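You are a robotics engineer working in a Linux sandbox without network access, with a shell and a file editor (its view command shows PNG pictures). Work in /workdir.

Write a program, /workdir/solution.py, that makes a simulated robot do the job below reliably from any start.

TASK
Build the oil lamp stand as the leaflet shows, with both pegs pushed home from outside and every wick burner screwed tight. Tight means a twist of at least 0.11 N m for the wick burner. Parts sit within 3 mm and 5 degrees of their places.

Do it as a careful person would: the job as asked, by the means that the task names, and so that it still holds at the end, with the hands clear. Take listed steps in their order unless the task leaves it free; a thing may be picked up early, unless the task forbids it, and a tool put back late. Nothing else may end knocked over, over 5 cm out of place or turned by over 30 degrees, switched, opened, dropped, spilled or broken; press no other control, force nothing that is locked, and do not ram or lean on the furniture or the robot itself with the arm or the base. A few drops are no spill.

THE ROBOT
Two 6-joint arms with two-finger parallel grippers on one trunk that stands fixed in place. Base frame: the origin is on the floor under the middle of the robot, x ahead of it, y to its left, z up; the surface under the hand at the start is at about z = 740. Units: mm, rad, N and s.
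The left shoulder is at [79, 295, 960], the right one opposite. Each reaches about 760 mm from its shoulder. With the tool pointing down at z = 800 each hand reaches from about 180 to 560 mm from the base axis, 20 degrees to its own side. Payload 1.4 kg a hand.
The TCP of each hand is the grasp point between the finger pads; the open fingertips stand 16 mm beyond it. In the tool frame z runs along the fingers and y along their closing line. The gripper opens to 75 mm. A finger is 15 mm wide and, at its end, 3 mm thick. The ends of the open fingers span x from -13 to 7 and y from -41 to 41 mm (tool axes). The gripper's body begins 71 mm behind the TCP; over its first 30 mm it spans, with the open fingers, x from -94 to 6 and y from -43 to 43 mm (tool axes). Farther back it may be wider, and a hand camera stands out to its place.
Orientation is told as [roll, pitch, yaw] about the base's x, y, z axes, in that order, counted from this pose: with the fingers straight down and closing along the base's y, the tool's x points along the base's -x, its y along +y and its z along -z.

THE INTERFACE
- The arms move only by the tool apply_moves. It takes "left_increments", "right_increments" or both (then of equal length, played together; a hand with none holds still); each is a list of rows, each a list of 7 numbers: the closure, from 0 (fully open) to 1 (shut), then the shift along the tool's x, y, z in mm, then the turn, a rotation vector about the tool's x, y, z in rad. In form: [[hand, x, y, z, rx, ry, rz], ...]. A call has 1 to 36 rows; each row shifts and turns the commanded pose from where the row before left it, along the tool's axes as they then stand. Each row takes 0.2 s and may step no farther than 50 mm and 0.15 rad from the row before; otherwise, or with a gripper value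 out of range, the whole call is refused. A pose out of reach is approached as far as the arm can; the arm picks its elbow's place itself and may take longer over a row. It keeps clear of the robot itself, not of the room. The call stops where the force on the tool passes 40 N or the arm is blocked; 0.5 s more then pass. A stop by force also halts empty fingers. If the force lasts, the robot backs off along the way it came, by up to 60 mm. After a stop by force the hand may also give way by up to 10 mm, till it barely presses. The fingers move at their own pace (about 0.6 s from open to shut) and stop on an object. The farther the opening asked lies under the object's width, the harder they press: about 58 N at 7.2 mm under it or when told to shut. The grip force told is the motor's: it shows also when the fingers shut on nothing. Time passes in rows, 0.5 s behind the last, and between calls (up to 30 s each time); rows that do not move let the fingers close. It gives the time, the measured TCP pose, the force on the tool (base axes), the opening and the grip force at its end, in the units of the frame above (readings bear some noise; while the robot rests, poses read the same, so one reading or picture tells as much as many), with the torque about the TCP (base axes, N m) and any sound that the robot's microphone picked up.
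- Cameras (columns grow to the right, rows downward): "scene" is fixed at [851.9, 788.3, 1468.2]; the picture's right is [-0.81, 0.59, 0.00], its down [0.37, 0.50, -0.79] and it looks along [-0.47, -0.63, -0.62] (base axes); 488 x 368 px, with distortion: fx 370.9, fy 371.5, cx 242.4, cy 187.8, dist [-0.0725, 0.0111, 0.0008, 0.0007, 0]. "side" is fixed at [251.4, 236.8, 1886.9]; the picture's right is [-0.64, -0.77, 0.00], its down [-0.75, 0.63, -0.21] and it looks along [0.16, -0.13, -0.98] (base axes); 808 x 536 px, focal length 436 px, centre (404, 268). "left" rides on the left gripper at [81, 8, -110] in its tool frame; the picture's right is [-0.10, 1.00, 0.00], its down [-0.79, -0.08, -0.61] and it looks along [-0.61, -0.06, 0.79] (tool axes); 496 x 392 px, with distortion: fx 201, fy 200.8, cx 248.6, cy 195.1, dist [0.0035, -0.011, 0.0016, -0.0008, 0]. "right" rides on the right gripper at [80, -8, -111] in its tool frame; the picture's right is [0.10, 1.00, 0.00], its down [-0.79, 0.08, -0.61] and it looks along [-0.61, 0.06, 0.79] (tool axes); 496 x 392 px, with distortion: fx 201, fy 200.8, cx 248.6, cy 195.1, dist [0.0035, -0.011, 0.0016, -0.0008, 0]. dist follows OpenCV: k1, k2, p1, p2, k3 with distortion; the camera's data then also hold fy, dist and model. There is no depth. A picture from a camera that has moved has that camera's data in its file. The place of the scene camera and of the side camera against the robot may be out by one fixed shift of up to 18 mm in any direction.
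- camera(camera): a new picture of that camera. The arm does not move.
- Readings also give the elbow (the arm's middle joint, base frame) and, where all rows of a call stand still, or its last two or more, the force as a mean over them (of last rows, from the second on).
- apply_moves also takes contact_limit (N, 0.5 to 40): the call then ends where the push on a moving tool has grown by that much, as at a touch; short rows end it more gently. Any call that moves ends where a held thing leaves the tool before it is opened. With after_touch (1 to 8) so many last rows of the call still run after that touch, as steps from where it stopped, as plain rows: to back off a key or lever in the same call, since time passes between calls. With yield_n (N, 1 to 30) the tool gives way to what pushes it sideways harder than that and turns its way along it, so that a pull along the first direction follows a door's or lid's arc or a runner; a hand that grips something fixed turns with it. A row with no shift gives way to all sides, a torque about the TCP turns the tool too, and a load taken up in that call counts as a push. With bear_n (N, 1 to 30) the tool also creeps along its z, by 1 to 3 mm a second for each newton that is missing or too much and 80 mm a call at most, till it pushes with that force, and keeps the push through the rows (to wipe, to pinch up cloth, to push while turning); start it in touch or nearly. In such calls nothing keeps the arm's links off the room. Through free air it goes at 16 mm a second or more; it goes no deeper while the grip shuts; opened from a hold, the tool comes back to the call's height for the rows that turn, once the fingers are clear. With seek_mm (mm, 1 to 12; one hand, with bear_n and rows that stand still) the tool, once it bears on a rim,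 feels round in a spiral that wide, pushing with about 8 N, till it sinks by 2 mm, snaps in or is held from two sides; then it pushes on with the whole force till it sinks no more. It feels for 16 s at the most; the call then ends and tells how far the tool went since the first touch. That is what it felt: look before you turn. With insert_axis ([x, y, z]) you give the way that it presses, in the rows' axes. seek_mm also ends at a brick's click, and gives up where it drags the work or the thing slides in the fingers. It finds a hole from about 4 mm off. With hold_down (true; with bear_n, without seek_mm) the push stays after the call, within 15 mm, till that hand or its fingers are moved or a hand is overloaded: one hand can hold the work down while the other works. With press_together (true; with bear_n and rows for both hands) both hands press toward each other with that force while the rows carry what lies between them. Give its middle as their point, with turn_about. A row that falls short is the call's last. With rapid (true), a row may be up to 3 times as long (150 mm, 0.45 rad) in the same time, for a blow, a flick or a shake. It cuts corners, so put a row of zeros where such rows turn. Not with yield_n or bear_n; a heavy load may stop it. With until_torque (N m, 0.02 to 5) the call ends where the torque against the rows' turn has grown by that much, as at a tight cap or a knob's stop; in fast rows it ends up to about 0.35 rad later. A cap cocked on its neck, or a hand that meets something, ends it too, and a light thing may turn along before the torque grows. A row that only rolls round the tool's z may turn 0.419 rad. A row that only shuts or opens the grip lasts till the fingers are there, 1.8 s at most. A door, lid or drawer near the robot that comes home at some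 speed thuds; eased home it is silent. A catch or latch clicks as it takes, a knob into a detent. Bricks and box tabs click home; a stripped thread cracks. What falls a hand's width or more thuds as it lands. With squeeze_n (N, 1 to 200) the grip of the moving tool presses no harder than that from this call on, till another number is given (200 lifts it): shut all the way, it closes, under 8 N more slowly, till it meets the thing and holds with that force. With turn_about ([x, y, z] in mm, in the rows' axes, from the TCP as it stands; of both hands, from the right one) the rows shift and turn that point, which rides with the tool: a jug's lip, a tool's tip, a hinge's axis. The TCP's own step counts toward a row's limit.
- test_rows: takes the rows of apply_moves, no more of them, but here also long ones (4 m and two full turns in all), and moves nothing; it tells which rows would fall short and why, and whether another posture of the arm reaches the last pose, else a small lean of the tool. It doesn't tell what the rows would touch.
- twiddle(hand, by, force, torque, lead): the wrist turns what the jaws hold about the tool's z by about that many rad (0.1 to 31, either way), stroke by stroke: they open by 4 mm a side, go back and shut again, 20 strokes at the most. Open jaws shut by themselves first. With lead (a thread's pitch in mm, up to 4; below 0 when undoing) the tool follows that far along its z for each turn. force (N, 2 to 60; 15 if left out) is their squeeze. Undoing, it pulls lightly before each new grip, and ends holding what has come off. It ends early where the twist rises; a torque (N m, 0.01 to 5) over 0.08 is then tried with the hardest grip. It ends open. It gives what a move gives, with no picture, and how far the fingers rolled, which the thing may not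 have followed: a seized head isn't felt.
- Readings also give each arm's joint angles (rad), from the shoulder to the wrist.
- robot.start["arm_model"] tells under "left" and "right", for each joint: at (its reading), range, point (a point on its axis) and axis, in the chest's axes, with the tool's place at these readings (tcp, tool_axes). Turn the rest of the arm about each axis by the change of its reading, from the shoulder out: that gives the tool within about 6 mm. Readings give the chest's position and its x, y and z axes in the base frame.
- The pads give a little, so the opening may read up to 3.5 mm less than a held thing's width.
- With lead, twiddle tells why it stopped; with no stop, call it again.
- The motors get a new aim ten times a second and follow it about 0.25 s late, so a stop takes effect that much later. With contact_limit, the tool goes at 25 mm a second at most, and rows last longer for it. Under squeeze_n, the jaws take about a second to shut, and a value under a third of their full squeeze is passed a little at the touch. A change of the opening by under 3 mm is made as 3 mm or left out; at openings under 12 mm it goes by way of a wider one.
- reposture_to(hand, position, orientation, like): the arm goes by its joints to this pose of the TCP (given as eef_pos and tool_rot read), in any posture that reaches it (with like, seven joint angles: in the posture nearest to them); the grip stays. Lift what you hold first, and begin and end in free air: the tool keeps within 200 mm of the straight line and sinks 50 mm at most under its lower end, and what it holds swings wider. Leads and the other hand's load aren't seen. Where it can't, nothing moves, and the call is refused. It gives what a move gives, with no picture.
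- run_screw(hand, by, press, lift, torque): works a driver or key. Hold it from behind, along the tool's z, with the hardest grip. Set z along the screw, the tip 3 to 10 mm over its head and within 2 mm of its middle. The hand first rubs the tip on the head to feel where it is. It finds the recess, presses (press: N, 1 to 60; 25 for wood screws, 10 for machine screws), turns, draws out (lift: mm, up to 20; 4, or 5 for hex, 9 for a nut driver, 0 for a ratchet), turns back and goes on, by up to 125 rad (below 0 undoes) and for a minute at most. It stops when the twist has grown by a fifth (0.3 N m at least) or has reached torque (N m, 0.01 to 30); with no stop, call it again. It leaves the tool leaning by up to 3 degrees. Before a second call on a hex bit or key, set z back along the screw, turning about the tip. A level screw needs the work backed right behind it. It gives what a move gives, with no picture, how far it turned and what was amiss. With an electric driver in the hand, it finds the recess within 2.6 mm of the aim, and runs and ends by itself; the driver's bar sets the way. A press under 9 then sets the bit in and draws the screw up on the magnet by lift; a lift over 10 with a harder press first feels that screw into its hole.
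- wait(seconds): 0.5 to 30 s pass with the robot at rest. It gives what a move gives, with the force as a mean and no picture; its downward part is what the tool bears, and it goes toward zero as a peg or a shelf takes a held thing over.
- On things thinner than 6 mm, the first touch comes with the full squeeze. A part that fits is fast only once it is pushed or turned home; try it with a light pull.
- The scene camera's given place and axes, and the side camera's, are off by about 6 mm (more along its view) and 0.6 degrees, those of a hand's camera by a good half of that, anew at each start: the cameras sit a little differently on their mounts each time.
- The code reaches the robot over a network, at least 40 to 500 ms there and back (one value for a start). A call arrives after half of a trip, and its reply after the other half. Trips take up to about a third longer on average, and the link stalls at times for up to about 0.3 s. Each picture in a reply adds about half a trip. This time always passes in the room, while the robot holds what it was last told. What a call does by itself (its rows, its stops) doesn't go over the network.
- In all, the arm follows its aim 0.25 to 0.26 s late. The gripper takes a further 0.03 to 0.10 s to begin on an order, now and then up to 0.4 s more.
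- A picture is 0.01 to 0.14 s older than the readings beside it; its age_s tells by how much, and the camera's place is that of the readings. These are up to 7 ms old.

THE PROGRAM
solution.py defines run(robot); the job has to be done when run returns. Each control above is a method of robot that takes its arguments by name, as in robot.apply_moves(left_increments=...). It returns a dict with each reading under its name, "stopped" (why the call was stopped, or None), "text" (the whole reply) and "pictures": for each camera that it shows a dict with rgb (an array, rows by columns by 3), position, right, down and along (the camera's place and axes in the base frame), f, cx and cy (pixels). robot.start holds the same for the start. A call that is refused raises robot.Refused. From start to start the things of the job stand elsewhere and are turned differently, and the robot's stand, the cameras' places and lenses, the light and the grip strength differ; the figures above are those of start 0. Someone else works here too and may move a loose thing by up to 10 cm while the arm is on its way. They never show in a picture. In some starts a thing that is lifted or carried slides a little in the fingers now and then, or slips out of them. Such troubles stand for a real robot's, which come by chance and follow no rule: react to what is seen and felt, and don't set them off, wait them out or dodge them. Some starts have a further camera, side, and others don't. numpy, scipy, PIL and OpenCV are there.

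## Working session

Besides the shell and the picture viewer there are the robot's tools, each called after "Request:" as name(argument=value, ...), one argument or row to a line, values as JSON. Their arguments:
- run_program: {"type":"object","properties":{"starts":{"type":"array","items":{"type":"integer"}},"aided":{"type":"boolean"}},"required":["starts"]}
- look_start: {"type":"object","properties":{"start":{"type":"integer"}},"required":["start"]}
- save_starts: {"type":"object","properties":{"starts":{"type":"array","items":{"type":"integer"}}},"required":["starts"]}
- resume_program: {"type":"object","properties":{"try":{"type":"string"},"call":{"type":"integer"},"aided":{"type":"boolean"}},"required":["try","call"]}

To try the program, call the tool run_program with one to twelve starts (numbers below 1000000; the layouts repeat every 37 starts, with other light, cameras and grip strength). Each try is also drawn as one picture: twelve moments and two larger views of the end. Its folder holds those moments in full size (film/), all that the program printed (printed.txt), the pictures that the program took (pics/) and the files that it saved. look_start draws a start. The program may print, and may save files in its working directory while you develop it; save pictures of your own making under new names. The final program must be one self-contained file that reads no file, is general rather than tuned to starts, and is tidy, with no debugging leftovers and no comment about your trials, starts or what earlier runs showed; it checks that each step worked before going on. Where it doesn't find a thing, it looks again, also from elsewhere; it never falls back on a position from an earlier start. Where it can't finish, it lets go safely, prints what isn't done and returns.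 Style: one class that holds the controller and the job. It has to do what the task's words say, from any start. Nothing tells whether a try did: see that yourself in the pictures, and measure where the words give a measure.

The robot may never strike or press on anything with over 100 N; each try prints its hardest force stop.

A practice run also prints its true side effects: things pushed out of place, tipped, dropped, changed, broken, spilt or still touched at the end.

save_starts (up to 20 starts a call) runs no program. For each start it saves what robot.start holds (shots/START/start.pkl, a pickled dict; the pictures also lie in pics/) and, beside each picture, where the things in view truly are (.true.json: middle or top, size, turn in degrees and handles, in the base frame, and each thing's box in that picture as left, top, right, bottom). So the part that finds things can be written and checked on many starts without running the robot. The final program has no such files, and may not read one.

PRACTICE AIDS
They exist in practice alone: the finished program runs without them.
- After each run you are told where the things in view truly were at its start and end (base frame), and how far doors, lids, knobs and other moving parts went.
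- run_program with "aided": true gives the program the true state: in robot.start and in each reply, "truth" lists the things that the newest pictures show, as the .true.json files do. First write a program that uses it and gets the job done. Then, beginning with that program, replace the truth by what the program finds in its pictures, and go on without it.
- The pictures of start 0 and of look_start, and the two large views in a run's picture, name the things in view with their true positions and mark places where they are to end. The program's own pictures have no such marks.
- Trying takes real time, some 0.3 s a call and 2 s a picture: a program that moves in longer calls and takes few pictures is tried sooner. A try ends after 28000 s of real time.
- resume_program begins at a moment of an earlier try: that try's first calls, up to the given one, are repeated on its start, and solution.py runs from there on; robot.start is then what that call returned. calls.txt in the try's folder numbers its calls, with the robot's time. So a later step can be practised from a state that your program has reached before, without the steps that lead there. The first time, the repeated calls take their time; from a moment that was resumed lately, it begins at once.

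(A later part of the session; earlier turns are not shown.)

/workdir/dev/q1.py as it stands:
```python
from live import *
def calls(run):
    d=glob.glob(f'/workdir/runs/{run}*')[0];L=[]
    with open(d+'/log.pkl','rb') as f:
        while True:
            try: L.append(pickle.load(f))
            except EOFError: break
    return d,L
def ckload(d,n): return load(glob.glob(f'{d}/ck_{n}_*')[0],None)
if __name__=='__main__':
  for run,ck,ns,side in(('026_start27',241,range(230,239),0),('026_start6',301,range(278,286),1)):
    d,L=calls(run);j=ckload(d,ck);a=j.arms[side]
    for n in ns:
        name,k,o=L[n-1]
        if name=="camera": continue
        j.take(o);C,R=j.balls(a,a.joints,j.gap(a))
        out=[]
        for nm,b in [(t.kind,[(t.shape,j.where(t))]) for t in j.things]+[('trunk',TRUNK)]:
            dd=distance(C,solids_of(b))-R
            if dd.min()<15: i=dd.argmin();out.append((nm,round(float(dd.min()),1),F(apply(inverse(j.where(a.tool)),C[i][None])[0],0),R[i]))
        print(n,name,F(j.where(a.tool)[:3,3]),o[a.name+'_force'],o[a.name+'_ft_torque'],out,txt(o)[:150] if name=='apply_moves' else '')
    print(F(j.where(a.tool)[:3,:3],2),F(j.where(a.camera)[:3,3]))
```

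```bash
cd /workdir && cat src/b_see.py | sed -n 1,303p
```

```text
# ---------------------------------------------------------------- pictures

# Hue range in degrees and least saturation of each material, counted from the table's colour.
COLOURS = {"walnut": (41, 72, 0.3), "beech": (26, 40, 0.42), "warm": (5, 72, 0.35),
           "yellow": (5, 27, 0.5), "green": (-78, -10, 0.25), "glass": (15, 65, 0.14)}


def camera_pose(picture):
    axes = np.column_stack([picture[key] for key in ("right", "down", "along")])
    return pose(Rotation.from_matrix(axes).as_matrix(), picture["position"])


def view_of(picture, frame):
    raw = picture["rgb"].astype(np.float32)
    image, light = (cv2.GaussianBlur(each, (0, 0), 0.6) for each in (raw, (raw / 255) ** 1.7))
    logs = np.log(image + 10)
    return Record(frame=frame, image=image, light=light, size=np.array(image.shape[1::-1]), maps={},
                  focal=np.array([picture["f"], picture.get("fy", picture["f"])]),
                  centre=np.array([picture["cx"], picture["cy"]]),
                  lens=np.array(picture.get("dist", np.zeros(5)), float),
                  chroma=logs[..., ::2] - logs[..., 1:2],
                  covered=np.zeros(image.shape[:2], np.uint8))


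def depth(view, points):
    return (points - view.frame[:3, 3]) @ view.frame[:3, 2]


def project(view, points):
    local = (points - view.frame[:3, 3]) @ view.frame[:3, :3]
    flat = local[..., :2] / np.maximum(local[..., 2:], 1e-3)
    flat /= np.maximum(np.abs(flat).max(-1, keepdims=True) / 8, 1)
    x, y = np.clip(flat[..., 0], -1.4, 1.4), np.clip(flat[..., 1], -1.1, 1.1)
    k1, k2, p1, p2, k3 = view.lens
    square = x * x + y * y
    flat *= (1 + square * (k1 + square * (k2 + square * k3)))[..., None]
    flat += np.stack([2 * p1 * x * y + p2 * (square + 2 * x * x),
                      2 * p2 * x * y + p1 * (square + 2 * y * y)], -1)
    return flat * view.focal + view.centre


def on_level(view, pixels, height):
    """Where the rays of these pixels meet a level plane."""
    matrix = np.diag([*view.focal, 1.0])
    matrix[:2, 2] = view.centre
    flat = cv2.undistortPoints(np.reshape(pixels, (-1, 1, 2)).astype(float), matrix, view.lens)[:, 0]
    rays = np.column_stack([flat, np.ones(len(flat))]) @ view.frame[:3, :3].T
    return view.frame[:3, 3] + rays * (height - view.frame[2, 3]) / np.minimum(rays[:, 2:], -1e-3)


def read(image, pixels):
    grid = np.asarray(pixels, np.float32).reshape(len(pixels), -1, 2)
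    values = cv2.remap(image, grid, None, cv2.INTER_LINEAR, borderMode=cv2.BORDER_REPLICATE)
    return values.reshape(pixels.shape[:-1] + image.shape[2:])


def in_sight(view, points):
    pixels = project(view, points)
    inside = (depth(view, points) > 30) & ((pixels > 4) & (pixels < view.size - 5)).all(-1)
    columns, rows = np.clip(np.rint(pixels), 0, view.size - 1).astype(int).T
    return inside & (view.covered[rows, columns] == 0)


def fill(mask, pixels):
    cv2.fillPoly(mask, [np.rint(pixels * 8).astype(np.int32)], 1, shift=3)


def widened(mask, pixels):
    return cv2.dilate(mask, cv2.getStructuringElement(cv2.MORPH_ELLIPSE, (2 * pixels + 1,) * 2))


def likeness(view, colour):
    """For each pixel, how well it matches a material, from 0 to 1."""
    if colour not in view.maps:
        red, blue = (view.chroma - view.table).transpose(2, 0, 1)
        if colour == "black":
            match = ramp(view.image.mean(2), 100, 50) * ramp(np.hypot(red - 0.17, blue + 0.19), 0.22, 0.12)
        elif colour == "cloth":
            shade = 0.08 * ramp(view.image.mean(2), 70, 45)
            match = ramp(cv2.blur(np.hypot(red, blue) - shade, (3, 3)), 0.17, 0.09)
        else:
            low, high, least = COLOURS[colour]
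            hue = np.degrees(np.arctan2(red, -blue))
            match = (ramp(hue, low - 4, low + 2) * ramp(hue, high + 4, high - 2)
                     * ramp(np.hypot(red, blue), 0.7 * least, 1.3 * least))
        view.maps[colour] = match.astype(np.float32)
    return view.maps[colour]


def edge_tensor(view, blur):
    if blur not in view.maps:
        image = cv2.GaussianBlur(view.image, (0, 0), blur)
        across, down = (cv2.Sobel(image, -1, *order) * (blur + 1) / 8 for order in ((1, 0), (0, 1)))
        view.maps[blur] = np.dstack([(across ** 2).sum(2), (across * down).sum(2), (down ** 2).sum(2)])
    return view.maps[blur]


def edge_samples(view, form, frame, blockers, spacing=2.5):
    """Evenly spaced points on the edges that a shape at this pose shows to the camera."""
    eye = view.frame[:3, 3]
    rows = visible_edges(form, apply(inverse(frame), eye[None])[0])
    points = apply(frame, rows[:, :3])
    sunk = points[:, 2] < TABLE + CLOTH
    points[sunk, 2] = TABLE + CLOTH
    pixels = project(view, points)
    along, out = (project(view, points + 0.2 * rows[:, at:at + 3] @ frame[:3, :3].T) - pixels
                  for at in (3, 6))
    normals = unit(along) @ [[0, 1], [-1, 0]]
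    normals *= np.where((out * normals).sum(1) < 0, -1, 1)[:, None]
    steps = np.cumsum(np.minimum(np.linalg.norm(along, axis=1) * 10 / spacing, 1))
    spaced = np.diff(np.floor(steps), prepend=0) > 0
    keep = np.flatnonzero(spaced & in_sight(view, points))
    if form.colour != "glass":
        spaced[keep] = ~hidden(points[keep], eye, solids_of([(form, frame)]))
        keep = keep[spaced[keep]]
    keep = keep[~hidden(points[keep], eye, blockers)]
    points = points[keep]
    slopes = np.stack([(project(view, points + 0.1 * axis) - pixels[keep]) * 10 for axis in (X, Y, Z)], -1)
    return Record(count=len(keep), share=len(keep) / max(spaced.sum(), 1), pixels=pixels[keep],
                  normals=normals[keep], sort=rows[keep, 9], weight=np.where(sunk[keep], 0.4, 1.0),
                  motion=np.concatenate([slopes, np.cross((points - frame[:3, 3])[:, None], slopes)], -1))


def search(view, form, frame, covariance, blockers, random):
    """The step, within this uncertainty, that best lays a shape over the picture."""
    values, vectors = np.linalg.eigh(covariance)
    root, step = vectors * np.sqrt(np.maximum(values, 0)), np.zeros(6)
    samples = edge_samples(view, form, frame, blockers)
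    if samples.count < 8:
        return step
    pick = np.unique(np.linspace(0, samples.count - 1, 90).astype(int))
    motion, normals, sort = samples.motion[pick] @ root, samples.normals[pick], samples.sort[pick]
    values, vectors = np.linalg.eigh(np.einsum("nia,nib->ab", motion, motion) / len(pick))
    sizes = np.sqrt(np.maximum(values, 1e-9))
    if sizes.max() < 1:
        return step
    motion, colour = (motion @ vectors).reshape(-1, 6), likeness(view, form.colour)
    squares = np.column_stack([normals[:, 0] ** 2, 2 * normals.prod(1), normals[:, 1] ** 2])
    pool = random.normal(size=(int(np.clip(25 * np.maximum(sizes, 1).prod(), 150, 1500)), 6))
    pool *= np.minimum(sizes, 1.3)
    pool[0], grain = 0, max(sizes.max() / 3, 1.0)
    while True:
        pixels = samples.pixels[pick] + (pool @ motion.T).reshape(len(pool), -1, 2)
        probe = np.clip(grain, 2, 5) * normals
        contrast = (read(colour, pixels - probe) - read(colour, pixels + probe)) * (sort == OUTLINE)
        tensor = read(edge_tensor(view, 1.0 if grain < 2 else 2.0), pixels)
        strength = np.sqrt(np.maximum((tensor * squares).sum(2), 0))
        score = (0.7 * contrast + strength / (strength + 12)).mean(1) - 0.006 * (pool ** 2).sum(1)
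        best = pool[np.argsort(-score)[:12]]
        if grain < 0.8:
            return root @ vectors @ best[0]
        noise = random.normal(size=(240, 6)) * np.minimum(grain / sizes, 0.6 * np.minimum(sizes, 1))
        pool, grain = np.concatenate([best, np.tile(best, (20, 1)) + noise]), grain / 1.8


def find_edges(view, samples, colour, reach):
    """For each sample, the offset of the best edge along its normal, and that edge's weight."""
    offsets = np.arange(-reach - 2, reach + 3)
    normals = samples.normals[:, None]
    pixels = samples.pixels[:, None] + offsets[:, None] * normals
    bands = pixels + np.arange(-1, 2)[:, None, None, None] * normals @ [[0, 1], [-1, 0]]
    change, light = (profile[:, 2:] - profile[:, :-2]
                     for profile in (read(image, bands).mean(0) for image in (view.image, view.light)))
    size, light = np.linalg.norm(change, axis=2)[:, 1:-1], np.linalg.norm(light, axis=2)
    match = read(likeness(view, colour), pixels)
    sort = samples.sort[:, None]
    favour = np.where(sort == OUTLINE, np.clip(0.6 + match[:, :-4] - match[:, 4:], 0.2, 1.3),
                      np.where((sort == RIM) & (change.sum(2)[:, 1:-1] > 0), 0.1, 1))
    crest = (light[:, 1:-1] >= light[:, :-2]) & (light[:, 1:-1] > light[:, 2:]) & (size > 5)
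    score = crest * favour * size / (size + 15) * np.exp(-(offsets[2:-2] / reach) ** 2)
    rows, best = np.arange(samples.count), score.argmax(1)
    before, peak, after = (light[rows, best + k] for k in range(3))
    offset = offsets[2 + best] + 0.5 * (before - after) / np.minimum(before - 2 * peak + after, -1e-9)
    weight = (size / (size + 15) * np.minimum(favour * 1.7, 1))[rows, best]
    return np.where(score[rows, best] > 0, offset, reach), weight * (score[rows, best] > 0)


def fit(view, form, frame, covariance, blockers, random):
    """Fits a shape near a pose. Gives the step found, in information form, and its support."""
    step = search(view, form, frame, covariance, blockers, random)
    step += search(view, form, nudged(frame, step), covariance / 25, blockers, random)
    for reach in (3, 2):
        samples = edge_samples(view, form, nudged(frame, step), blockers)
        if samples.count < 8:
            return None
        offsets, weights = find_edges(view, samples, form.colour, reach)
        slopes = np.einsum("ni,nia->na", samples.normals, samples.motion)
        wanted = offsets + slopes @ step
        swell = (samples.sort != CREASE) * 1.0  # blur may fatten a shape
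        misses = offsets
        for scale in (reach / 2,) * 3 + (reach / 3,) * 3:
            trust = 1.5 * weights * samples.weight / (1 + (misses / scale) ** 2) ** 2
            trust /= 1 + samples.count / 200
            fat = swell * trust / (swell ** 2 @ trust + 12)
            weighted = slopes.T * trust - np.outer(slopes.T @ fat, swell * trust)
            information, pull = weighted @ slopes, weighted @ wanted
            step = covariance @ np.linalg.solve(np.eye(6) + information @ covariance, pull)
            misses = wanted - slopes @ step
            misses -= swell * (fat @ misses)
    hits = ramp(np.abs(misses), 1.3, 0.7) * ramp(weights, 0.15, 0.45)
    counts = np.where(samples.sort == CREASE, 0.3, 1.0) * samples.weight
    inside = (samples.pixels - 2 * samples.normals)[None, samples.sort == OUTLINE]
    colour, bare = (read(likeness(view, name), inside).mean() if inside.size else 0.5
                    for name in (form.colour, "cloth"))
    facing = counts * unit(slopes[:, :3] @ frame[:3, :3]).T ** 2  # how far each edge faces each axis
    return Record(step=step, information=information, pull=pull, count=samples.count,
                  share=samples.share, support=hits @ counts / counts.sum(),
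                  weakest=((facing @ hits + 2) / (facing.sum(1) + 2)).min(),
                  colour=colour, bare=bare,
                  error=np.sqrt(hits @ misses ** 2 / max(hits.sum(), 1)))


def silhouette(view, bodies):
    mask = np.zeros_like(view.covered)
    for form, frame in bodies:
        for corners in (apply(frame, hull) for hull in form.hulls):
            if depth(view, corners).max() > 30:
                fill(mask, cv2.convexHull(np.float32(project(view, corners)))[:, 0])
    return mask


def centroid(mask):
    moments = cv2.moments(mask, True)
    return np.array([moments["m10"], moments["m01"]]) / max(moments["m00"], 1)


def backdrop(view, known):
    """The wide stretches of a picture that show neither the table nor a known part."""
    foreign = np.uint8((likeness(view, "cloth") < 0.5) & (known == 0)) | view.covered
    core = cv2.distanceTransform(foreign, cv2.DIST_L2, 3) > 35
    return np.uint8(cv2.distanceTransform(np.uint8(~core), cv2.DIST_L2, 3) < 36)


def patches(view, colour, ignored):
    """Masks of the patches of one colour that border on the table."""
    match = np.uint8(ndimage.binary_fill_holes(likeness(view, colour) > 0.5)) & (1 - ignored)
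    count, labels, stats, _ = cv2.connectedComponentsWithStats(
        cv2.morphologyEx(match, cv2.MORPH_OPEN, np.ones((3, 3), np.uint8)))
    for label in np.flatnonzero(stats[1:, 4] >= 50) + 1:
        patch = np.uint8(labels == label)
        border = (widened(patch, 5) > widened(patch, 3)) & (ignored == 0)
        opaque = np.median(np.hypot(*(view.chroma[patch > 0] - view.table).T)) > 0.55
        if border.any() and likeness(view, "cloth")[border].mean() > 0.25 and not (colour == "glass" and opaque):
            yield patch


def propose(view, kind, patch, ignored, level):
    """The resting poses in which a part best covers a patch, each with its overlap."""
    form, counted, area, result = SHAPES[kind], 1 - ignored, cv2.countNonZero(patch), []
    flat = on_level(view, np.argwhere(patch)[::1 + area // 300, ::-1], level + 10)[:, :2]
    along = np.linalg.eigh(np.cov(flat.T))[1][:, 1]
    for family in RESTS[kind]:
        family = spin(np.arctan2(along[1], along[0]) * Z) @ family
        height = level + apply(family[0], form.solids[:1, :3])[0, 2]
        place = aim = on_level(view, centroid(patch), height)[0] * [1, 1, 0] + level * Z
        if not (140 < aim[0] < 900 and abs(aim[1]) < 800):
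            continue
        scored = []
        for rest, _ in itertools.product(family, range(3 if len(family) < 3 or area > 3000 else 2)):
            mask = silhouette(view, [(form, shift(place) @ rest)]) & counted
            size, common = cv2.countNonZero(mask), cv2.countNonZero(mask & patch)
            if not scored and not area / 4 < size < area * 4:
                break
            scored.append((common / (size + area - common), shift(place) @ rest))
            place = place + (aim - on_level(view, centroid(mask if size else patch), height)[0]) * [1, 1, 0]
        result += sorted(scored, key=lambda each: each[0])[-1:]
    return result


# ---------------------------------------------------------------- what else stands on the table

CELL, CORNER = 8.0, np.array([120, -800, TABLE])
CELLS = CORNER + CELL * np.moveaxis(np.indices((100, 200, 36)), 0, -1).astype(np.float32)


def carve(views, bodies):
    """Which cells show table, and how high something unknown can stand on each of them."""
    free = np.zeros(CELLS.shape[:3], bool)
    lit, foreign, top = np.zeros((3, *CELLS.shape[:2]), np.uint8)
    for view in views:
        known = widened(silhouette(view, bodies), 3) | view.covered
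        cloth = cv2.erode(view.cloth & (1 - view.covered), np.ones((3, 3), np.uint8))
        classes = cloth * (1 + view.bright) + 3 * (1 - (view.cloth | known))
        pixels = np.float32(project(view, CELLS.reshape(len(CELLS), -1, 3)))
        seen = cv2.remap(classes, pixels, None, cv2.INTER_NEAREST).reshape(free.shape)
        seen *= depth(view, CELLS) > 30
        free |= (seen == 1) | (seen == 2)
        lit += seen[..., 0] == 2
        foreign += seen[..., 0] == 3
    labels = ndimage.label(ndimage.binary_opening(free[..., 0], iterations=2))[0]
    widest = np.argwhere((labels == np.bincount(labels[labels > 0]).argmax())
                         & ndimage.binary_opening(lit, iterations=2))
    fill(top, cv2.convexHull(widest[:, ::-1].copy())[:, 0])
    heights = np.where(free.any(2), free.argmax(2), free.shape[2]) * CELL
    unknown = (foreign >= 2) & (heights > 0) & ndimage.binary_erosion(top, iterations=3)
    return top, heights * ndimage.binary_opening(unknown, np.ones((3, 3)))


def sample(grid, points):
    cells = ((points - CORNER) / CELL).T[:grid.ndim]
    return ndimage.map_coordinates(grid, cells, order=1, cval=99)
```

```bash
cd /workdir && ls runs | tr '\n' ' '; echo; grep -c "" runs/03[0-9]*/ev.txt | tr '\n' ' '; echo; grep "slipped\|leaves the tool\|left the tool\|SLID" runs/0[23][0-9]*/ev.txt | cut -c1-260; ls runs/033_start81 | grep -v ck_ | tr '\n' ' '; head -c 900 runs/033_start81/calls.txt
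```

```text
003_start22 004_start0 005_start0 005_start1 005_start37 006_start1 007_start15 007_start2 007_start35 008_start0 009_start6 010_start27 011_start27 012_start27 013_start27 014_start27 015_start27 016_start27 017_start27 018_start27 019_start27 020_start27 021_start27 022_start27 023_start27 024_start27 025_start38 025_start44 025_start48 025_start51 025_start55 025_start59 025_start63 025_start65 025_start70 025_start73 026_start2 026_start27 026_start6 027_start2 028_start2 029_start2 030_start15 030_start2 030_start27 030_start6 031_start15 032_start2 032_start27 033_start100 033_start101 033_start105 033_start81 033_start82 033_start89 033_start92 033_start96 
runs/030_start15/ev.txt:1015 runs/030_start2/ev.txt:527 runs/030_start27/ev.txt:707 runs/030_start6/ev.txt:656 runs/031_start15/ev.txt:42 runs/033_start100/ev.txt:265 runs/033_start101/ev.txt:657 runs/033_start105/ev.txt:758 runs/033_start81/ev.txt:631 runs/033_start82/ev.txt:272 runs/033_start89/ev.txt:669 runs/033_start92/ev.txt:864 runs/033_start96/ev.txt:631 
runs/030_start15/ev.txt: 691 1237.2   STOP stopped in row 10 (right hand): the held thing left the tool; the commanded pose is now the measured one right joints allow a turn about the tool's z of: [1.92, -2.269] | stopped in row 10 (right hand): the held thing
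runs/033_start101/ev.txt: 246  493.6   SLID peg [0.5, -0.4, -1.1] 0.73
runs/033_start101/ev.txt: 349  726.2   SLID yellow [-0.5, -0.2, -2.7] 0.71
runs/033_start101/ev.txt: 437  917.6   SLID green [0.1, 0.0, -2.8] 0.69
runs/033_start105/ev.txt: 399  767.6   SLID yellow [0.0, 0.1, -1.8] 0.92
runs/033_start105/ev.txt: 439  838.7   SLID yellow [-0.1, 0.0, -2.0] 0.85
runs/033_start105/ev.txt:1258 2723.2   SLID chimney [-0.8, -0.4, -3.5] 0.65
runs/033_start81/ev.txt: 310  555.7   SLID green [-1.1, -0.7, -2.6] 0.63
runs/033_start81/ev.txt: 373  663.9   SLID yellow [-0.0, 0.1, -1.8] 0.83
runs/033_start81/ev.txt: 430  754.9   SLID green [0.1, 0.1, -1.7] 0.7
runs/033_start81/ev.txt:1113 2275.0   SLID chimney [0.5, 0.0, -2.7] 0.68
runs/033_start82/ev.txt: 112  256.6   SLID post [-0.0, 0.0, -1.9] 0.75
runs/033_start89/ev.txt: 299  550.8   SLID yellow [-0.2, -0.0, -3.1] 0.7
runs/033_start92/ev.txt: 442  820.4   SLID yellow [-0.8, 0.6, -1.1] 0.92
runs/033_start92/ev.txt:1571 3220.9   SLID chimney [0.3, -0.2, -1.3] 0.76
runs/033_start96/ev.txt: 327  679.9   SLID yellow [0.7, -0.4, -1.5] 0.79
runs/033_start96/ev.txt: 371  771.8   SLID green [-0.2, -0.3, -1.6] 0.68
runs/033_start96/ev.txt: 462  955.8   SLID yellow [-0.1, 0.0, 0.2] 0.55
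runs/033_start96/ev.txt:1150 2702.7   SLID chimney [0.0, 0.2, -1.6] 0.71
calls.txt ev.txt film film.png log.pkl o pics printed.txt solution.py 1 6.0 s apply_moves
2 8.4 s apply_moves
3 8.5 s camera
4 10.8 s apply_moves
5 10.9 s camera
6 13.8 s apply_moves
7 13.8 s camera
8 17.5 s apply_moves
9 17.6 s camera
10 20.6 s apply_moves
11 20.7 s camera
12 25.1 s apply_moves
13 25.2 s camera
14 29.8 s apply_moves
15 29.9 s camera
16 32.7 s apply_moves
17 32.8 s camera
18 34.7 s apply_moves
19 39.3 s apply_moves
20 39.4 s camera
21 41.6 s apply_moves
22 41.7 s camera
23 44.5 s apply_moves
24 44.6 s camera
25 48.1 s apply_moves
26 48.9 s reposture_to
27 49.0 s camera
28 52.0 s apply_moves
29 52.1 s camera
30 56.5 s apply_moves
31 56.6 s camera
32 61.3 s apply_moves
33 61.4 s camera
34 64.2 s apply_moves
35 64.3 s camera
36 81.2 s apply_moves
37 87.2 s apply_moves
38 87.3 s camera
39 90.1 s apply_moves
40 90.2 s camera
41 91.7 s apply_moves
42 94.7 s apply_moves
43 95.5 s reposture_to
44 95.6 s camera
45 97.6 s apply_moves
46 98.8 s apply
```

```bash
cd /workdir && cat dev/dbg.py | head -120; cat dev/rp.py; cat dev/dry.py; cat ed.py
```

```text
import sys,pickle,time;sys.path[:0]=['/workdir/dev','/workdir']
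from job import *
import job
from mont import mont
np.set_printoptions(precision=2,suppress=True,linewidth=200)
def kind_of(n):
    for k in('base','rail','post','peg','chimney','finial','burner','green','yellow'):
        if k in n: return k
def true_frame(t):
    k=kind_of(t['name']);R=spin(np.radians(t['yaw'])*Z);c=np.array(t['centre'],float)
    if t['tilt']>45: R=R@spin(Y*np.pi/2*(-1 if k=='peg' else 1));return shift(c-R[:3,2]*t['size'][2]/2)@R
    return shift([c[0],c[1],t['foot_top_z'][0]])@R
def overlay(j,view,scale=2,flip=True,label=''):
    im=cv2.resize(view.image[:,:,::-1].clip(0,255).astype(np.uint8),None,fx=scale,fy=scale,interpolation=cv2.INTER_CUBIC)
    for t in j.things:
        s=edge_samples(view,t.shape,j.where(t),j.blockers(t));col=(0,255,0) if t.seen and t.seen.good else (0,0,255)
        for u in s.pixels: cv2.circle(im,tuple(((u+.5)*scale-.5).round().astype(int)),1 if scale>2 else 0,col,-1)
    c,_=cv2.findContours(cv2.resize(view.covered,None,fx=scale,fy=scale,interpolation=cv2.INTER_NEAREST),cv2.RETR_LIST,cv2.CHAIN_APPROX_NONE);cv2.drawContours(im,c,-1,(255,128,0),1)
    if flip: im=im[::-1,::-1].copy()
    cv2.putText(im,label,(4,16),0,.55,(0,255,255),1);return im

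def truth_of(s):
    import json
    T=json.load(open(f'/workdir/shots/{s%37}/pics/000_scene.true.json'))['things'];out=[];n=0
    for t in T:
        F=true_frame(t);k=kind_of(t['name'])
        if k=='peg':
            n+=1
            if n==2: F=F@shift(52*Z)@spin(np.pi*X)
        out.append((k,F))
    return out
class Tap:
    """logs all calls"""
    def __init__(s,r): s.r=r;s.start=r.start;s.Refused=r.Refused;s.log=[];s.n=0
    def __getattr__(s,name):
        def f(**k):
            o=getattr(s.r,name)(**k);s.n+=1
            c={q:v for q,v in o.items() if q!='pictures'};c['pictures']={n:{q:v for q,v in p.items() if q!='rgb'} for n,p in o.get('pictures',{}).items()}
            s.log=s.log[-20:]+[(name,k,c)]
            with open('log.pkl','ab') as f: pickle.dump((name,k,c),f)
            return o
        return f
def seed_truth(j,s):
    for k,T in truth_of(s): j.new_thing(k,T,spread([1,1,.1],[.001,.001,.012])).trusted=True
def startno():
    import os;return int(os.getcwd().split('start')[-1].split('_')[0])
def F(x,n=1): return np.round(np.array(x,float),n).tolist()
def shot(j,v,name,scale=2): cv2.imwrite(name+'.png',overlay(j,v,scale,label=name))
def warmup(j):
    for a in j.arms:
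        v=j.snap(a,j.robot.start['pictures'][a.name]);j.calibrate_camera(v);j.track(v)
    for a in j.arms:
        for p,h,t in(((300,380,980),10,15),((330,200,960),-25,20),((400,330,960),-50,10),((300,400,1000),10,15)):
            j.travel(a,aimed(np.array(p)*[1,a.side,1],np.radians(h)*a.side,np.radians(t)));j.look(a)
def save(j,name):
    r=j.robot;pickle.dump(({k:v for k,v in vars(j).items() if k!='robot'}),open(f'ck_{name}.pkl','wb'));print('CK',name,'call',r.n+getattr(j,'n0',0),'t',j.reading['clock'])
def restore(robot,path,cls=None):
    j=(cls or LampStand).__new__((cls or LampStand));j.__dict__.update(pickle.load(open(path,'rb')));j.robot=Tap(robot)
    for a in j.arms:
        if not hasattr(a,'image'): a.image=j.new_node(spread(0,0),parent=None,frame=np.eye(4))
    for t in j.things: t.shape=SHAPES[t.kind]
    return j
def sd(j,a,b): 
    _,J=j.relative(a,b);return F(np.sqrt(np.diag(J@j.covariance@J.T))*[1,1,1,1e3,1e3,1e3],2)
def D(a,b): return F(difference(a,b)*[1,1,1,57.3,57.3,57.3])
def txt(o): return ' | '.join(l for l in o['text'].split('\n') if not l.startswith(('left_','right_','chest','clock')))[:300]

def kinds(j,k): return [t for t in j.things if t.kind==k]
def park(j,a): j.travel(a,aimed([280,420*a.side,1000],.2*a.side,.25))
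def tap_insert(j,a,seat,depth,name,tries=4,seek=True):
    th=a.load;at=lambda h:seat()@shift(h*Z);rel=lambda:F((inverse(seat())@j.where(th))[:3,3])+D(j.where(th),seat())[3:]
    j.travel(a,j.carrying(a,at(depth+20)));j.check_load(a)
    for k in range(tries):
        j.align(a,lambda:at(depth+2.5),.5);r0=rel()
        if k==0: shot(j,j.look(a),name+'_h')
        j.glide(a,j.carrying(a,at(depth-4)),5,learn=False);print(name,'tap',r0,rel())
        if rel()[2]<depth-2.2: return rel
        if k<tries-1: j.glide(a,j.carrying(a,at(depth+2.5)))
    if seek:
        o=j.take(j.robot.apply_moves(**{a.name+'_increments':[[1,0,0,0,0,0,0]]*3},bear_n=10,seek_mm=3,insert_axis=(-seat()[:3,2]@j.where(a.tool)[:3,:3]).tolist()));print(txt(o)[50:],rel());j.relax(a)
    return rel

def feel(j,a,seat,rim,name):
    th=a.load;at=lambda h:seat()@shift(h*Z);rel=lambda:F((inverse(seat())@j.where(th))[:3,3])+D(j.where(th),seat())[3:]
    j.travel(a,j.carrying(a,at(rim+20)));j.check_load(a);j.align(a,lambda:at(rim+4),.9,2);r0=rel();shot(j,j.look(a),name+'_h')
    j.glide(a,j.carrying(a,at(rim-6)),5,learn=False);print(name,'tap',r0,rel());touch=rel()[2]
    if touch<rim-3: return rel
    for r0,r1 in((1,2.5),(2.5,4),(4,5.5),(5.5,7)):
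        ang=np.linspace(0,6*np.pi,33);r=np.linspace(r0,r1,33);pts=np.c_[r*np.cos(ang),r*np.sin(ang),np.full(33,touch-3.5)]
        j.send([(a,j.with_lead(a,j.through(a,j.carrying(a,seat()@shift(pts)))[1:]))]);print(' spiral',r1,rel())
        if rel()[2]<touch-2: break
    return rel
def sink(j,a,seat,h,pace=6):
    j.glide(a,shift(seat()[:3,2]*(h-(inverse(seat())@j.where(a.load))[2,3]))@j.where(a.tool),pace,learn=False)

def load_log(run):
    import glob,os
    d=glob.glob(f'/workdir/runs/{run}*')[0];L=[]
    with open(d+'/log.pkl','rb') as f:
        while True:
            try: L.append(pickle.load(f))
            except EOFError: break
    P=sorted(glob.glob(d+'/pics/*.png'),key=lambda p:int(os.path.basename(p).split('_')[0]))
    return d,L,P
def rgb(p): return cv2.imread(p)[:,:,::-1].copy()
"""replays a recorded run against the present code (as long as the calls are of the same kinds)"""
from q1 import *
import tempfile
class Done(Exception): pass
class Replay:
    class Refused(Exception): pass
    def __init__(s,run,n,stop):
        s.d,s.L=calls(run);s.base=0
        ev=open(s.d+'/ev.txt').readline()
        if 'resumed' in ev: s.base=int(ev.split()[0])
        s.i,s.stop,s.n=n,stop,0
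        P=[p for p in sorted(glob.glob(s.d+'/pics/*.png'),key=lambda p:int(os.path.basename(p).split('_')[0]))]
        I=[i+1+s.base for i,l in enumerate(s.L) if l[0]=='camera'];s.P=dict(zip(I,P[-len(I):]))
    def reply(s,i):
        name,k,o=s.L[i-1-s.base];o=dict(o)
        if name=='camera':
            c=k['camera'];o['pictures']={c:dict(o['pictures'][c],rgb=rgb(s.P[i]))}
        return name,k,o
    def __getattr__(s,name):
        if name.startswith('__'): raise AttributeError(name)
        def f(**k):
            s.i+=1;s.n+=1
            if s.i>s.stop: raise Done()
            nm,_,o=s.reply(s.i)
            if nm!=name: print('DIVERGED at',s.i,name,'was',nm);raise Done()
            return o
        return f
def replay(run,stop,cls=Live,start=None):
    d=glob.glob(f'/workdir/runs/{run}*')[0]
    n,p=max((int(p.split('ck_')[1].split('_')[0]),p) for p in glob.glob(d+'/ck_*') if int(p.split('ck_')[1].split('_')[0])<=(start or stop-1))
    os.makedirs('/tmp/rp_start'+d.split('start')[-1],exist_ok=True);os.chdir('/tmp/rp_start'+d.split('start')[-1]);os.system('rm -rf ev.txt o ck_*')
    j=load(p,Replay(run,n,stop),cls)
    try: j.build()
    except Done: pass
    return j
from dbg import *
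import os,traceback
class Refused(Exception): pass
class Dry(LampStand):
    def init(s,L):
        s.reading=dict(s.reading);s.out=[];s.worst=[];s.L=L;s.gaps={a.name:75. for a in s.arms};s.npic=0;s.nmove=0
        for a in s.arms: a.lead=a.lead*0
    def survey(s): pass
    def gap(s,a): return s.gaps[a.name]
    def relax(s,a): a.aim=a.joints
    def look(s,a,picture=None):
        s.npic+=1
        for t in s.things: t.seen=Record(good=True,share=1,count=50,colour=1,support=1)
    def hunt(s): return []
    def with_lead(s,a,path): return np.array(path)
    def send(s,aims,**o):
        s.nmove+=1
        for a,p in aims: a.aim=a.joints=np.array(p[-1])
        return None
    def check_load(s,a): s.look(a)
    def follow(s,ways,pace,learn=True):
        for a,w in ways:
            if a.closure!=getattr(a,'c0',0): s.gaps[a.name]=75*(1-a.closure);a.c0=a.closure
        s.nmove+=1;who=[f.name for f in traceback.extract_stack()[:-1] if f.filename.endswith('job.py') and f.name not in('build','advance','carry_out')]
        for a,w in ways:
            P=np.concatenate([np.linspace(p,q,int(np.linalg.norm((p-q)*SWEEP)/6)+2) for p,q in zip(w,w[1:])])
            skip=[a.load]+[t for t in s.things if t is getattr(s,'gripped',None) or ('push_pegs' in who and t.kind=='peg')]
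            o=s.other(a);c,r=s.balls(o,o.joints,s.gap(o));C,R=s.balls(a,P[::3] if len(ways)==1 else P[:1],s.gap(a))
            arms=(np.linalg.norm(C[:,R>10][:,:,None]-c[r>10],axis=-1)-R[R>10][:,None]-r[r>10]).min()
            room=s.clearance(a,P,s.gap(a),solids_of(s.bodies(*skip)+TRUNK)).min()
            if room<0.5 or arms<10: s.worst.append(f'{">".join(who)}:{getattr(s,"now","")} {room:.1f}/{arms:.0f}')
        for a,w in ways: a.aim=a.joints=np.array(w[-1])
    def fingers(s,arms,gap,**o):
        for a in arms: s.gaps[a.name]=gap if gap else 30.;s.reading[a.name+'_finger_force']=0;a.closure=a.c0=1-gap/75+1e-6
        if gap: s.gripped=None
    def travel(s,a,tool,gap=None,alone=True):
        super().travel(a,tool,gap,alone)
    def shut_on(s,arms,t,widths):
        s.gripped=t
        for a,w in zip(arms,widths): s.gaps[a.name]=w;a.closure=a.c0=1.00001
    def press(s,p): pass
    def sink(s,a,seat,h): super().sink(a,seat,max(h,seat.short))
    def glide(s,a,tool,pace=12.,learn=True):
        if a.load and sys._getframe(1).f_code.co_name=='set_down': tool=shift(2*Z)@tool
        super().glide(a,tool,pace,learn)
    def move_rail(s,rail,*fr,pace=12.):
        if pace==8 and (inverse(s.seat_pose(s.steps[2][0]))@fr[0])[2,3]<0: fr=[shift(3*Z)@fr[0]]
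        super().move_rail(rail,*fr,pace=pace)
    def stroke(s,a,tools,force,point):
        s.gripped=[t for t in s.things if t.kind=='burner' and np.linalg.norm(s.where(t)[:3,3]-point)<1][0]
        s.follow([(a,s.through(a,tools))],10);return .25
    def note_stroke(s,*v): s.strokes+=1
    def screw(s,seat):
        s.strokes=0;s.now='screw';super().screw(seat);s.out.append(f's{s.strokes}')
    def push_pegs(s,seats):
        s.now='push'
        for q in seats: q.thing.frame=q.frame@shift(12*Z)
        p=s.press
        def press(x):
            for a,f,_ in x:
                q=max(seats,key=lambda q:s.seat_pose(q)[1,3]*a.side);h=s.offset(q.thing,q)[2];q.thing.frame=q.frame;s.glide(a,shift(unit(f)*h)@s.where(a.tool))
        s.press=press
        try: super().push_pegs(seats)
        finally: del s.press
    def carry_out(s,m):
        s.now=m.thing.kind;g=(s.where(m.thing)@m.turn@m.grip)
        s.out.append(f'{m.thing.kind[:2]}{m.arm.name[0].upper()}{"" if m.end.seat else "*"}');super().carry_out(m)
    def fit_rail(s,*a): s.now='rail';super().fit_rail(*a)
def make(r):
    j=Dry(Record(start=pickle.load(open(f'/workdir/shots/{r%37}/start.pkl','rb')),Refused=Refused));j.init(r)
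    p=f'/workdir/v/lay{r%37}.pkl'
    if os.path.exists(p): j.table_top,h,T=pickle.load(open(p,'rb'))
    else:
        T=truth_of(r);B=T[0][1];G=CELLS[:,:,0];h=288.*((G[...,0]>B[0,3]+225)&(abs(G[...,1]-B[1,3]+20)<210))
        j.table_top=ndimage.distance_transform_edt(np.pad((G[...,0]>{394:140}.get(0,B[0,3]-290))&(abs(G[...,1])<600),1))[1:-1,1:-1]*CELL
        if r%37==22: T=[(k,f) if k!='finial' else [q for q in pickle.load(open('/workdir/v/map59.pkl','rb'))[2] if q[0]=='finial'][0] for k,f in T]
        while sum(k=='burner' for k,f in T)<4:
            S=solids_of([(SHAPES[k],f) for k,f in T]);P=np.array([[x,y,750.] for x in range(300,460,20) for y in(-420,-380,-340,340,420,380)]);T.append(('burner',shift(P[distance(P,S).argmax()]-10*Z)))
    for k,f in T: j.new_thing(k,f,spread(.1,.001)).trusted=True
    j.note_clutter(h)
    for a in j.arms: a.joints=a.aim=j.reach(a,aimed([300,390*a.side,972],.1*a.side,.1))
    return j
if __name__=='__main__':
  import io,collections
  for r in eval(sys.argv[1]):
    j=make(r);t0=time.time();b=io.StringIO()
    try:
        with contextlib.redirect_stdout(b): j.build();j.finish()
    except Exception: traceback.print_exc()
    c=collections.Counter(b.getvalue().strip().split('\n'));W={}
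    for w in j.worst: k,v=w.rsplit(' ',1);W[k]=min(W.get(k,v),v,key=lambda v:float(v.split('/')[0]))
    print(r,f'{time.time()-t0:.0f}s p{j.npic} m{j.nmove}',' '.join(j.out),'|',[(k[:70],n) for k,n in c.items() if 'built' not in k] or 'ok',W or '',flush=True)
def ed(name,*pairs):
    import glob
    p=glob.glob(f'/workdir/src/{name}*.py')[0];s=open(p).read()
    for a,b in zip(pairs[::2],pairs[1::2]):
        if isinstance(a,tuple): i=s.index(a[0]);k=s.index(a[1],i+1);s=s[:i]+b+s[k:]
        else:
            assert s.count(a)==1,(s.count(a),a);s=s.replace(a,b)
    open(p,'w').write(s)
```

```bash
cd /workdir && nproc; awk '$1>=244 && $1<=277' runs/033_start89/ev.txt | grep -v relax | cut -c1-200; grep "push_pegs>peek" runs/033_start*/ev.txt | cut -c10-160
```

```text
2
 244  441.7   look l release>sight 9/1 ['chimney:0.67/1.00/0.54/b0.0'] 
 244  441.7   confirm peg [2.9, 1.2, 14.5, -0.0, -1.1, 0.9] [0.2, 0.3, 16.9, -0.7, -0.7, 0.5]
 244  441.7 CK 244
 244  441.7 PUSH [[-0.1, 0.2, 10.5, -0.7, -0.3, 0.0], [0.2, 0.3, 16.9, -0.7, -0.7, 0.5]]
 246  444.2   look l advance>push_pegs 9/0  
 248  446.2   look l advance>push_pegs 9/0  
 251  452.6   look r advance>push_pegs 9/0  
 253  454.6   look r advance>push_pegs 8/1 ['burner:0.65/0.39/0.61/b0.0'] 
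 258  461.8   press [(4, 7.7), (4, 12.4)] [9.3, -2.1]
 260  464.8   press [(4, 7.6), (4, 0.5)] [1.6, -2.7]
 262  467.8   press [(4, 16.1), (4, 2.1)] [-14.4, -4.8]
 262  467.8   left -0.5
 269  485.2   look l push_pegs>peek 8/1 ['peg:0.28/0.73/0.21/b0.1'] 
 271  489.6   look l push_pegs>peek 6/1 ['peg:0.43/0.66/0.47/b0.1'] 
 273  493.7   look l push_pegs>peek 6/0  
 276  504.1   look r push_pegs>peek 9/0  
 276  504.1   pushed [[0.0, -0.0, -0.9, -0.1, -0.1, 0.1], [0.0, 0.0, 0.0, 0.0, 0.0, 0.0]]
 276  504.1 CK 276
 276  504.1 MOVE yellow[327.0, -260.0, 740.0] right -> seat [458.0, -27.0, 824.0] w 44 tilt 10 10
start101/ev.txt: 324  662.0   look l push_pegs>peek 10/0  
start101/ev.txt: 326  664.9   look l push_pegs>peek 10/0  
start101/ev.txt: 329  676.4   look r push_pegs>peek 7/0  
start105/ev.txt: 316  606.3   look l push_pegs>peek 8/0  
start105/ev.txt: 319  617.7   look r push_pegs>peek 1/0  
start105/ev.txt: 321  620.8   look r push_pegs>peek 9/0  
start81/ev.txt: 284  498.6   look l push_pegs>peek 10/0  
start81/ev.txt: 287  510.6   look r push_pegs>peek 8/0  
start89/ev.txt: 269  485.2   look l push_pegs>peek 8/1 ['peg:0.28/0.73/0.21/b0.1'] 
start89/ev.txt: 271  489.6   look l push_pegs>peek 6/1 ['peg:0.43/0.66/0.47/b0.1'] 
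start89/ev.txt: 273  493.7   look l push_pegs>peek 6/0  
start89/ev.txt: 276  504.1   look r push_pegs>peek 9/0  
start92/ev.txt: 291  534.0   look l push_pegs>peek 4/0  
start92/ev.txt: 295  545.8   look r push_pegs>peek 8/0  
start96/ev.txt: 295  604.4   look l push_pegs>peek 6/0  
start96/ev.txt: 298  616.2   look r push_pegs>peek 8/1  
```

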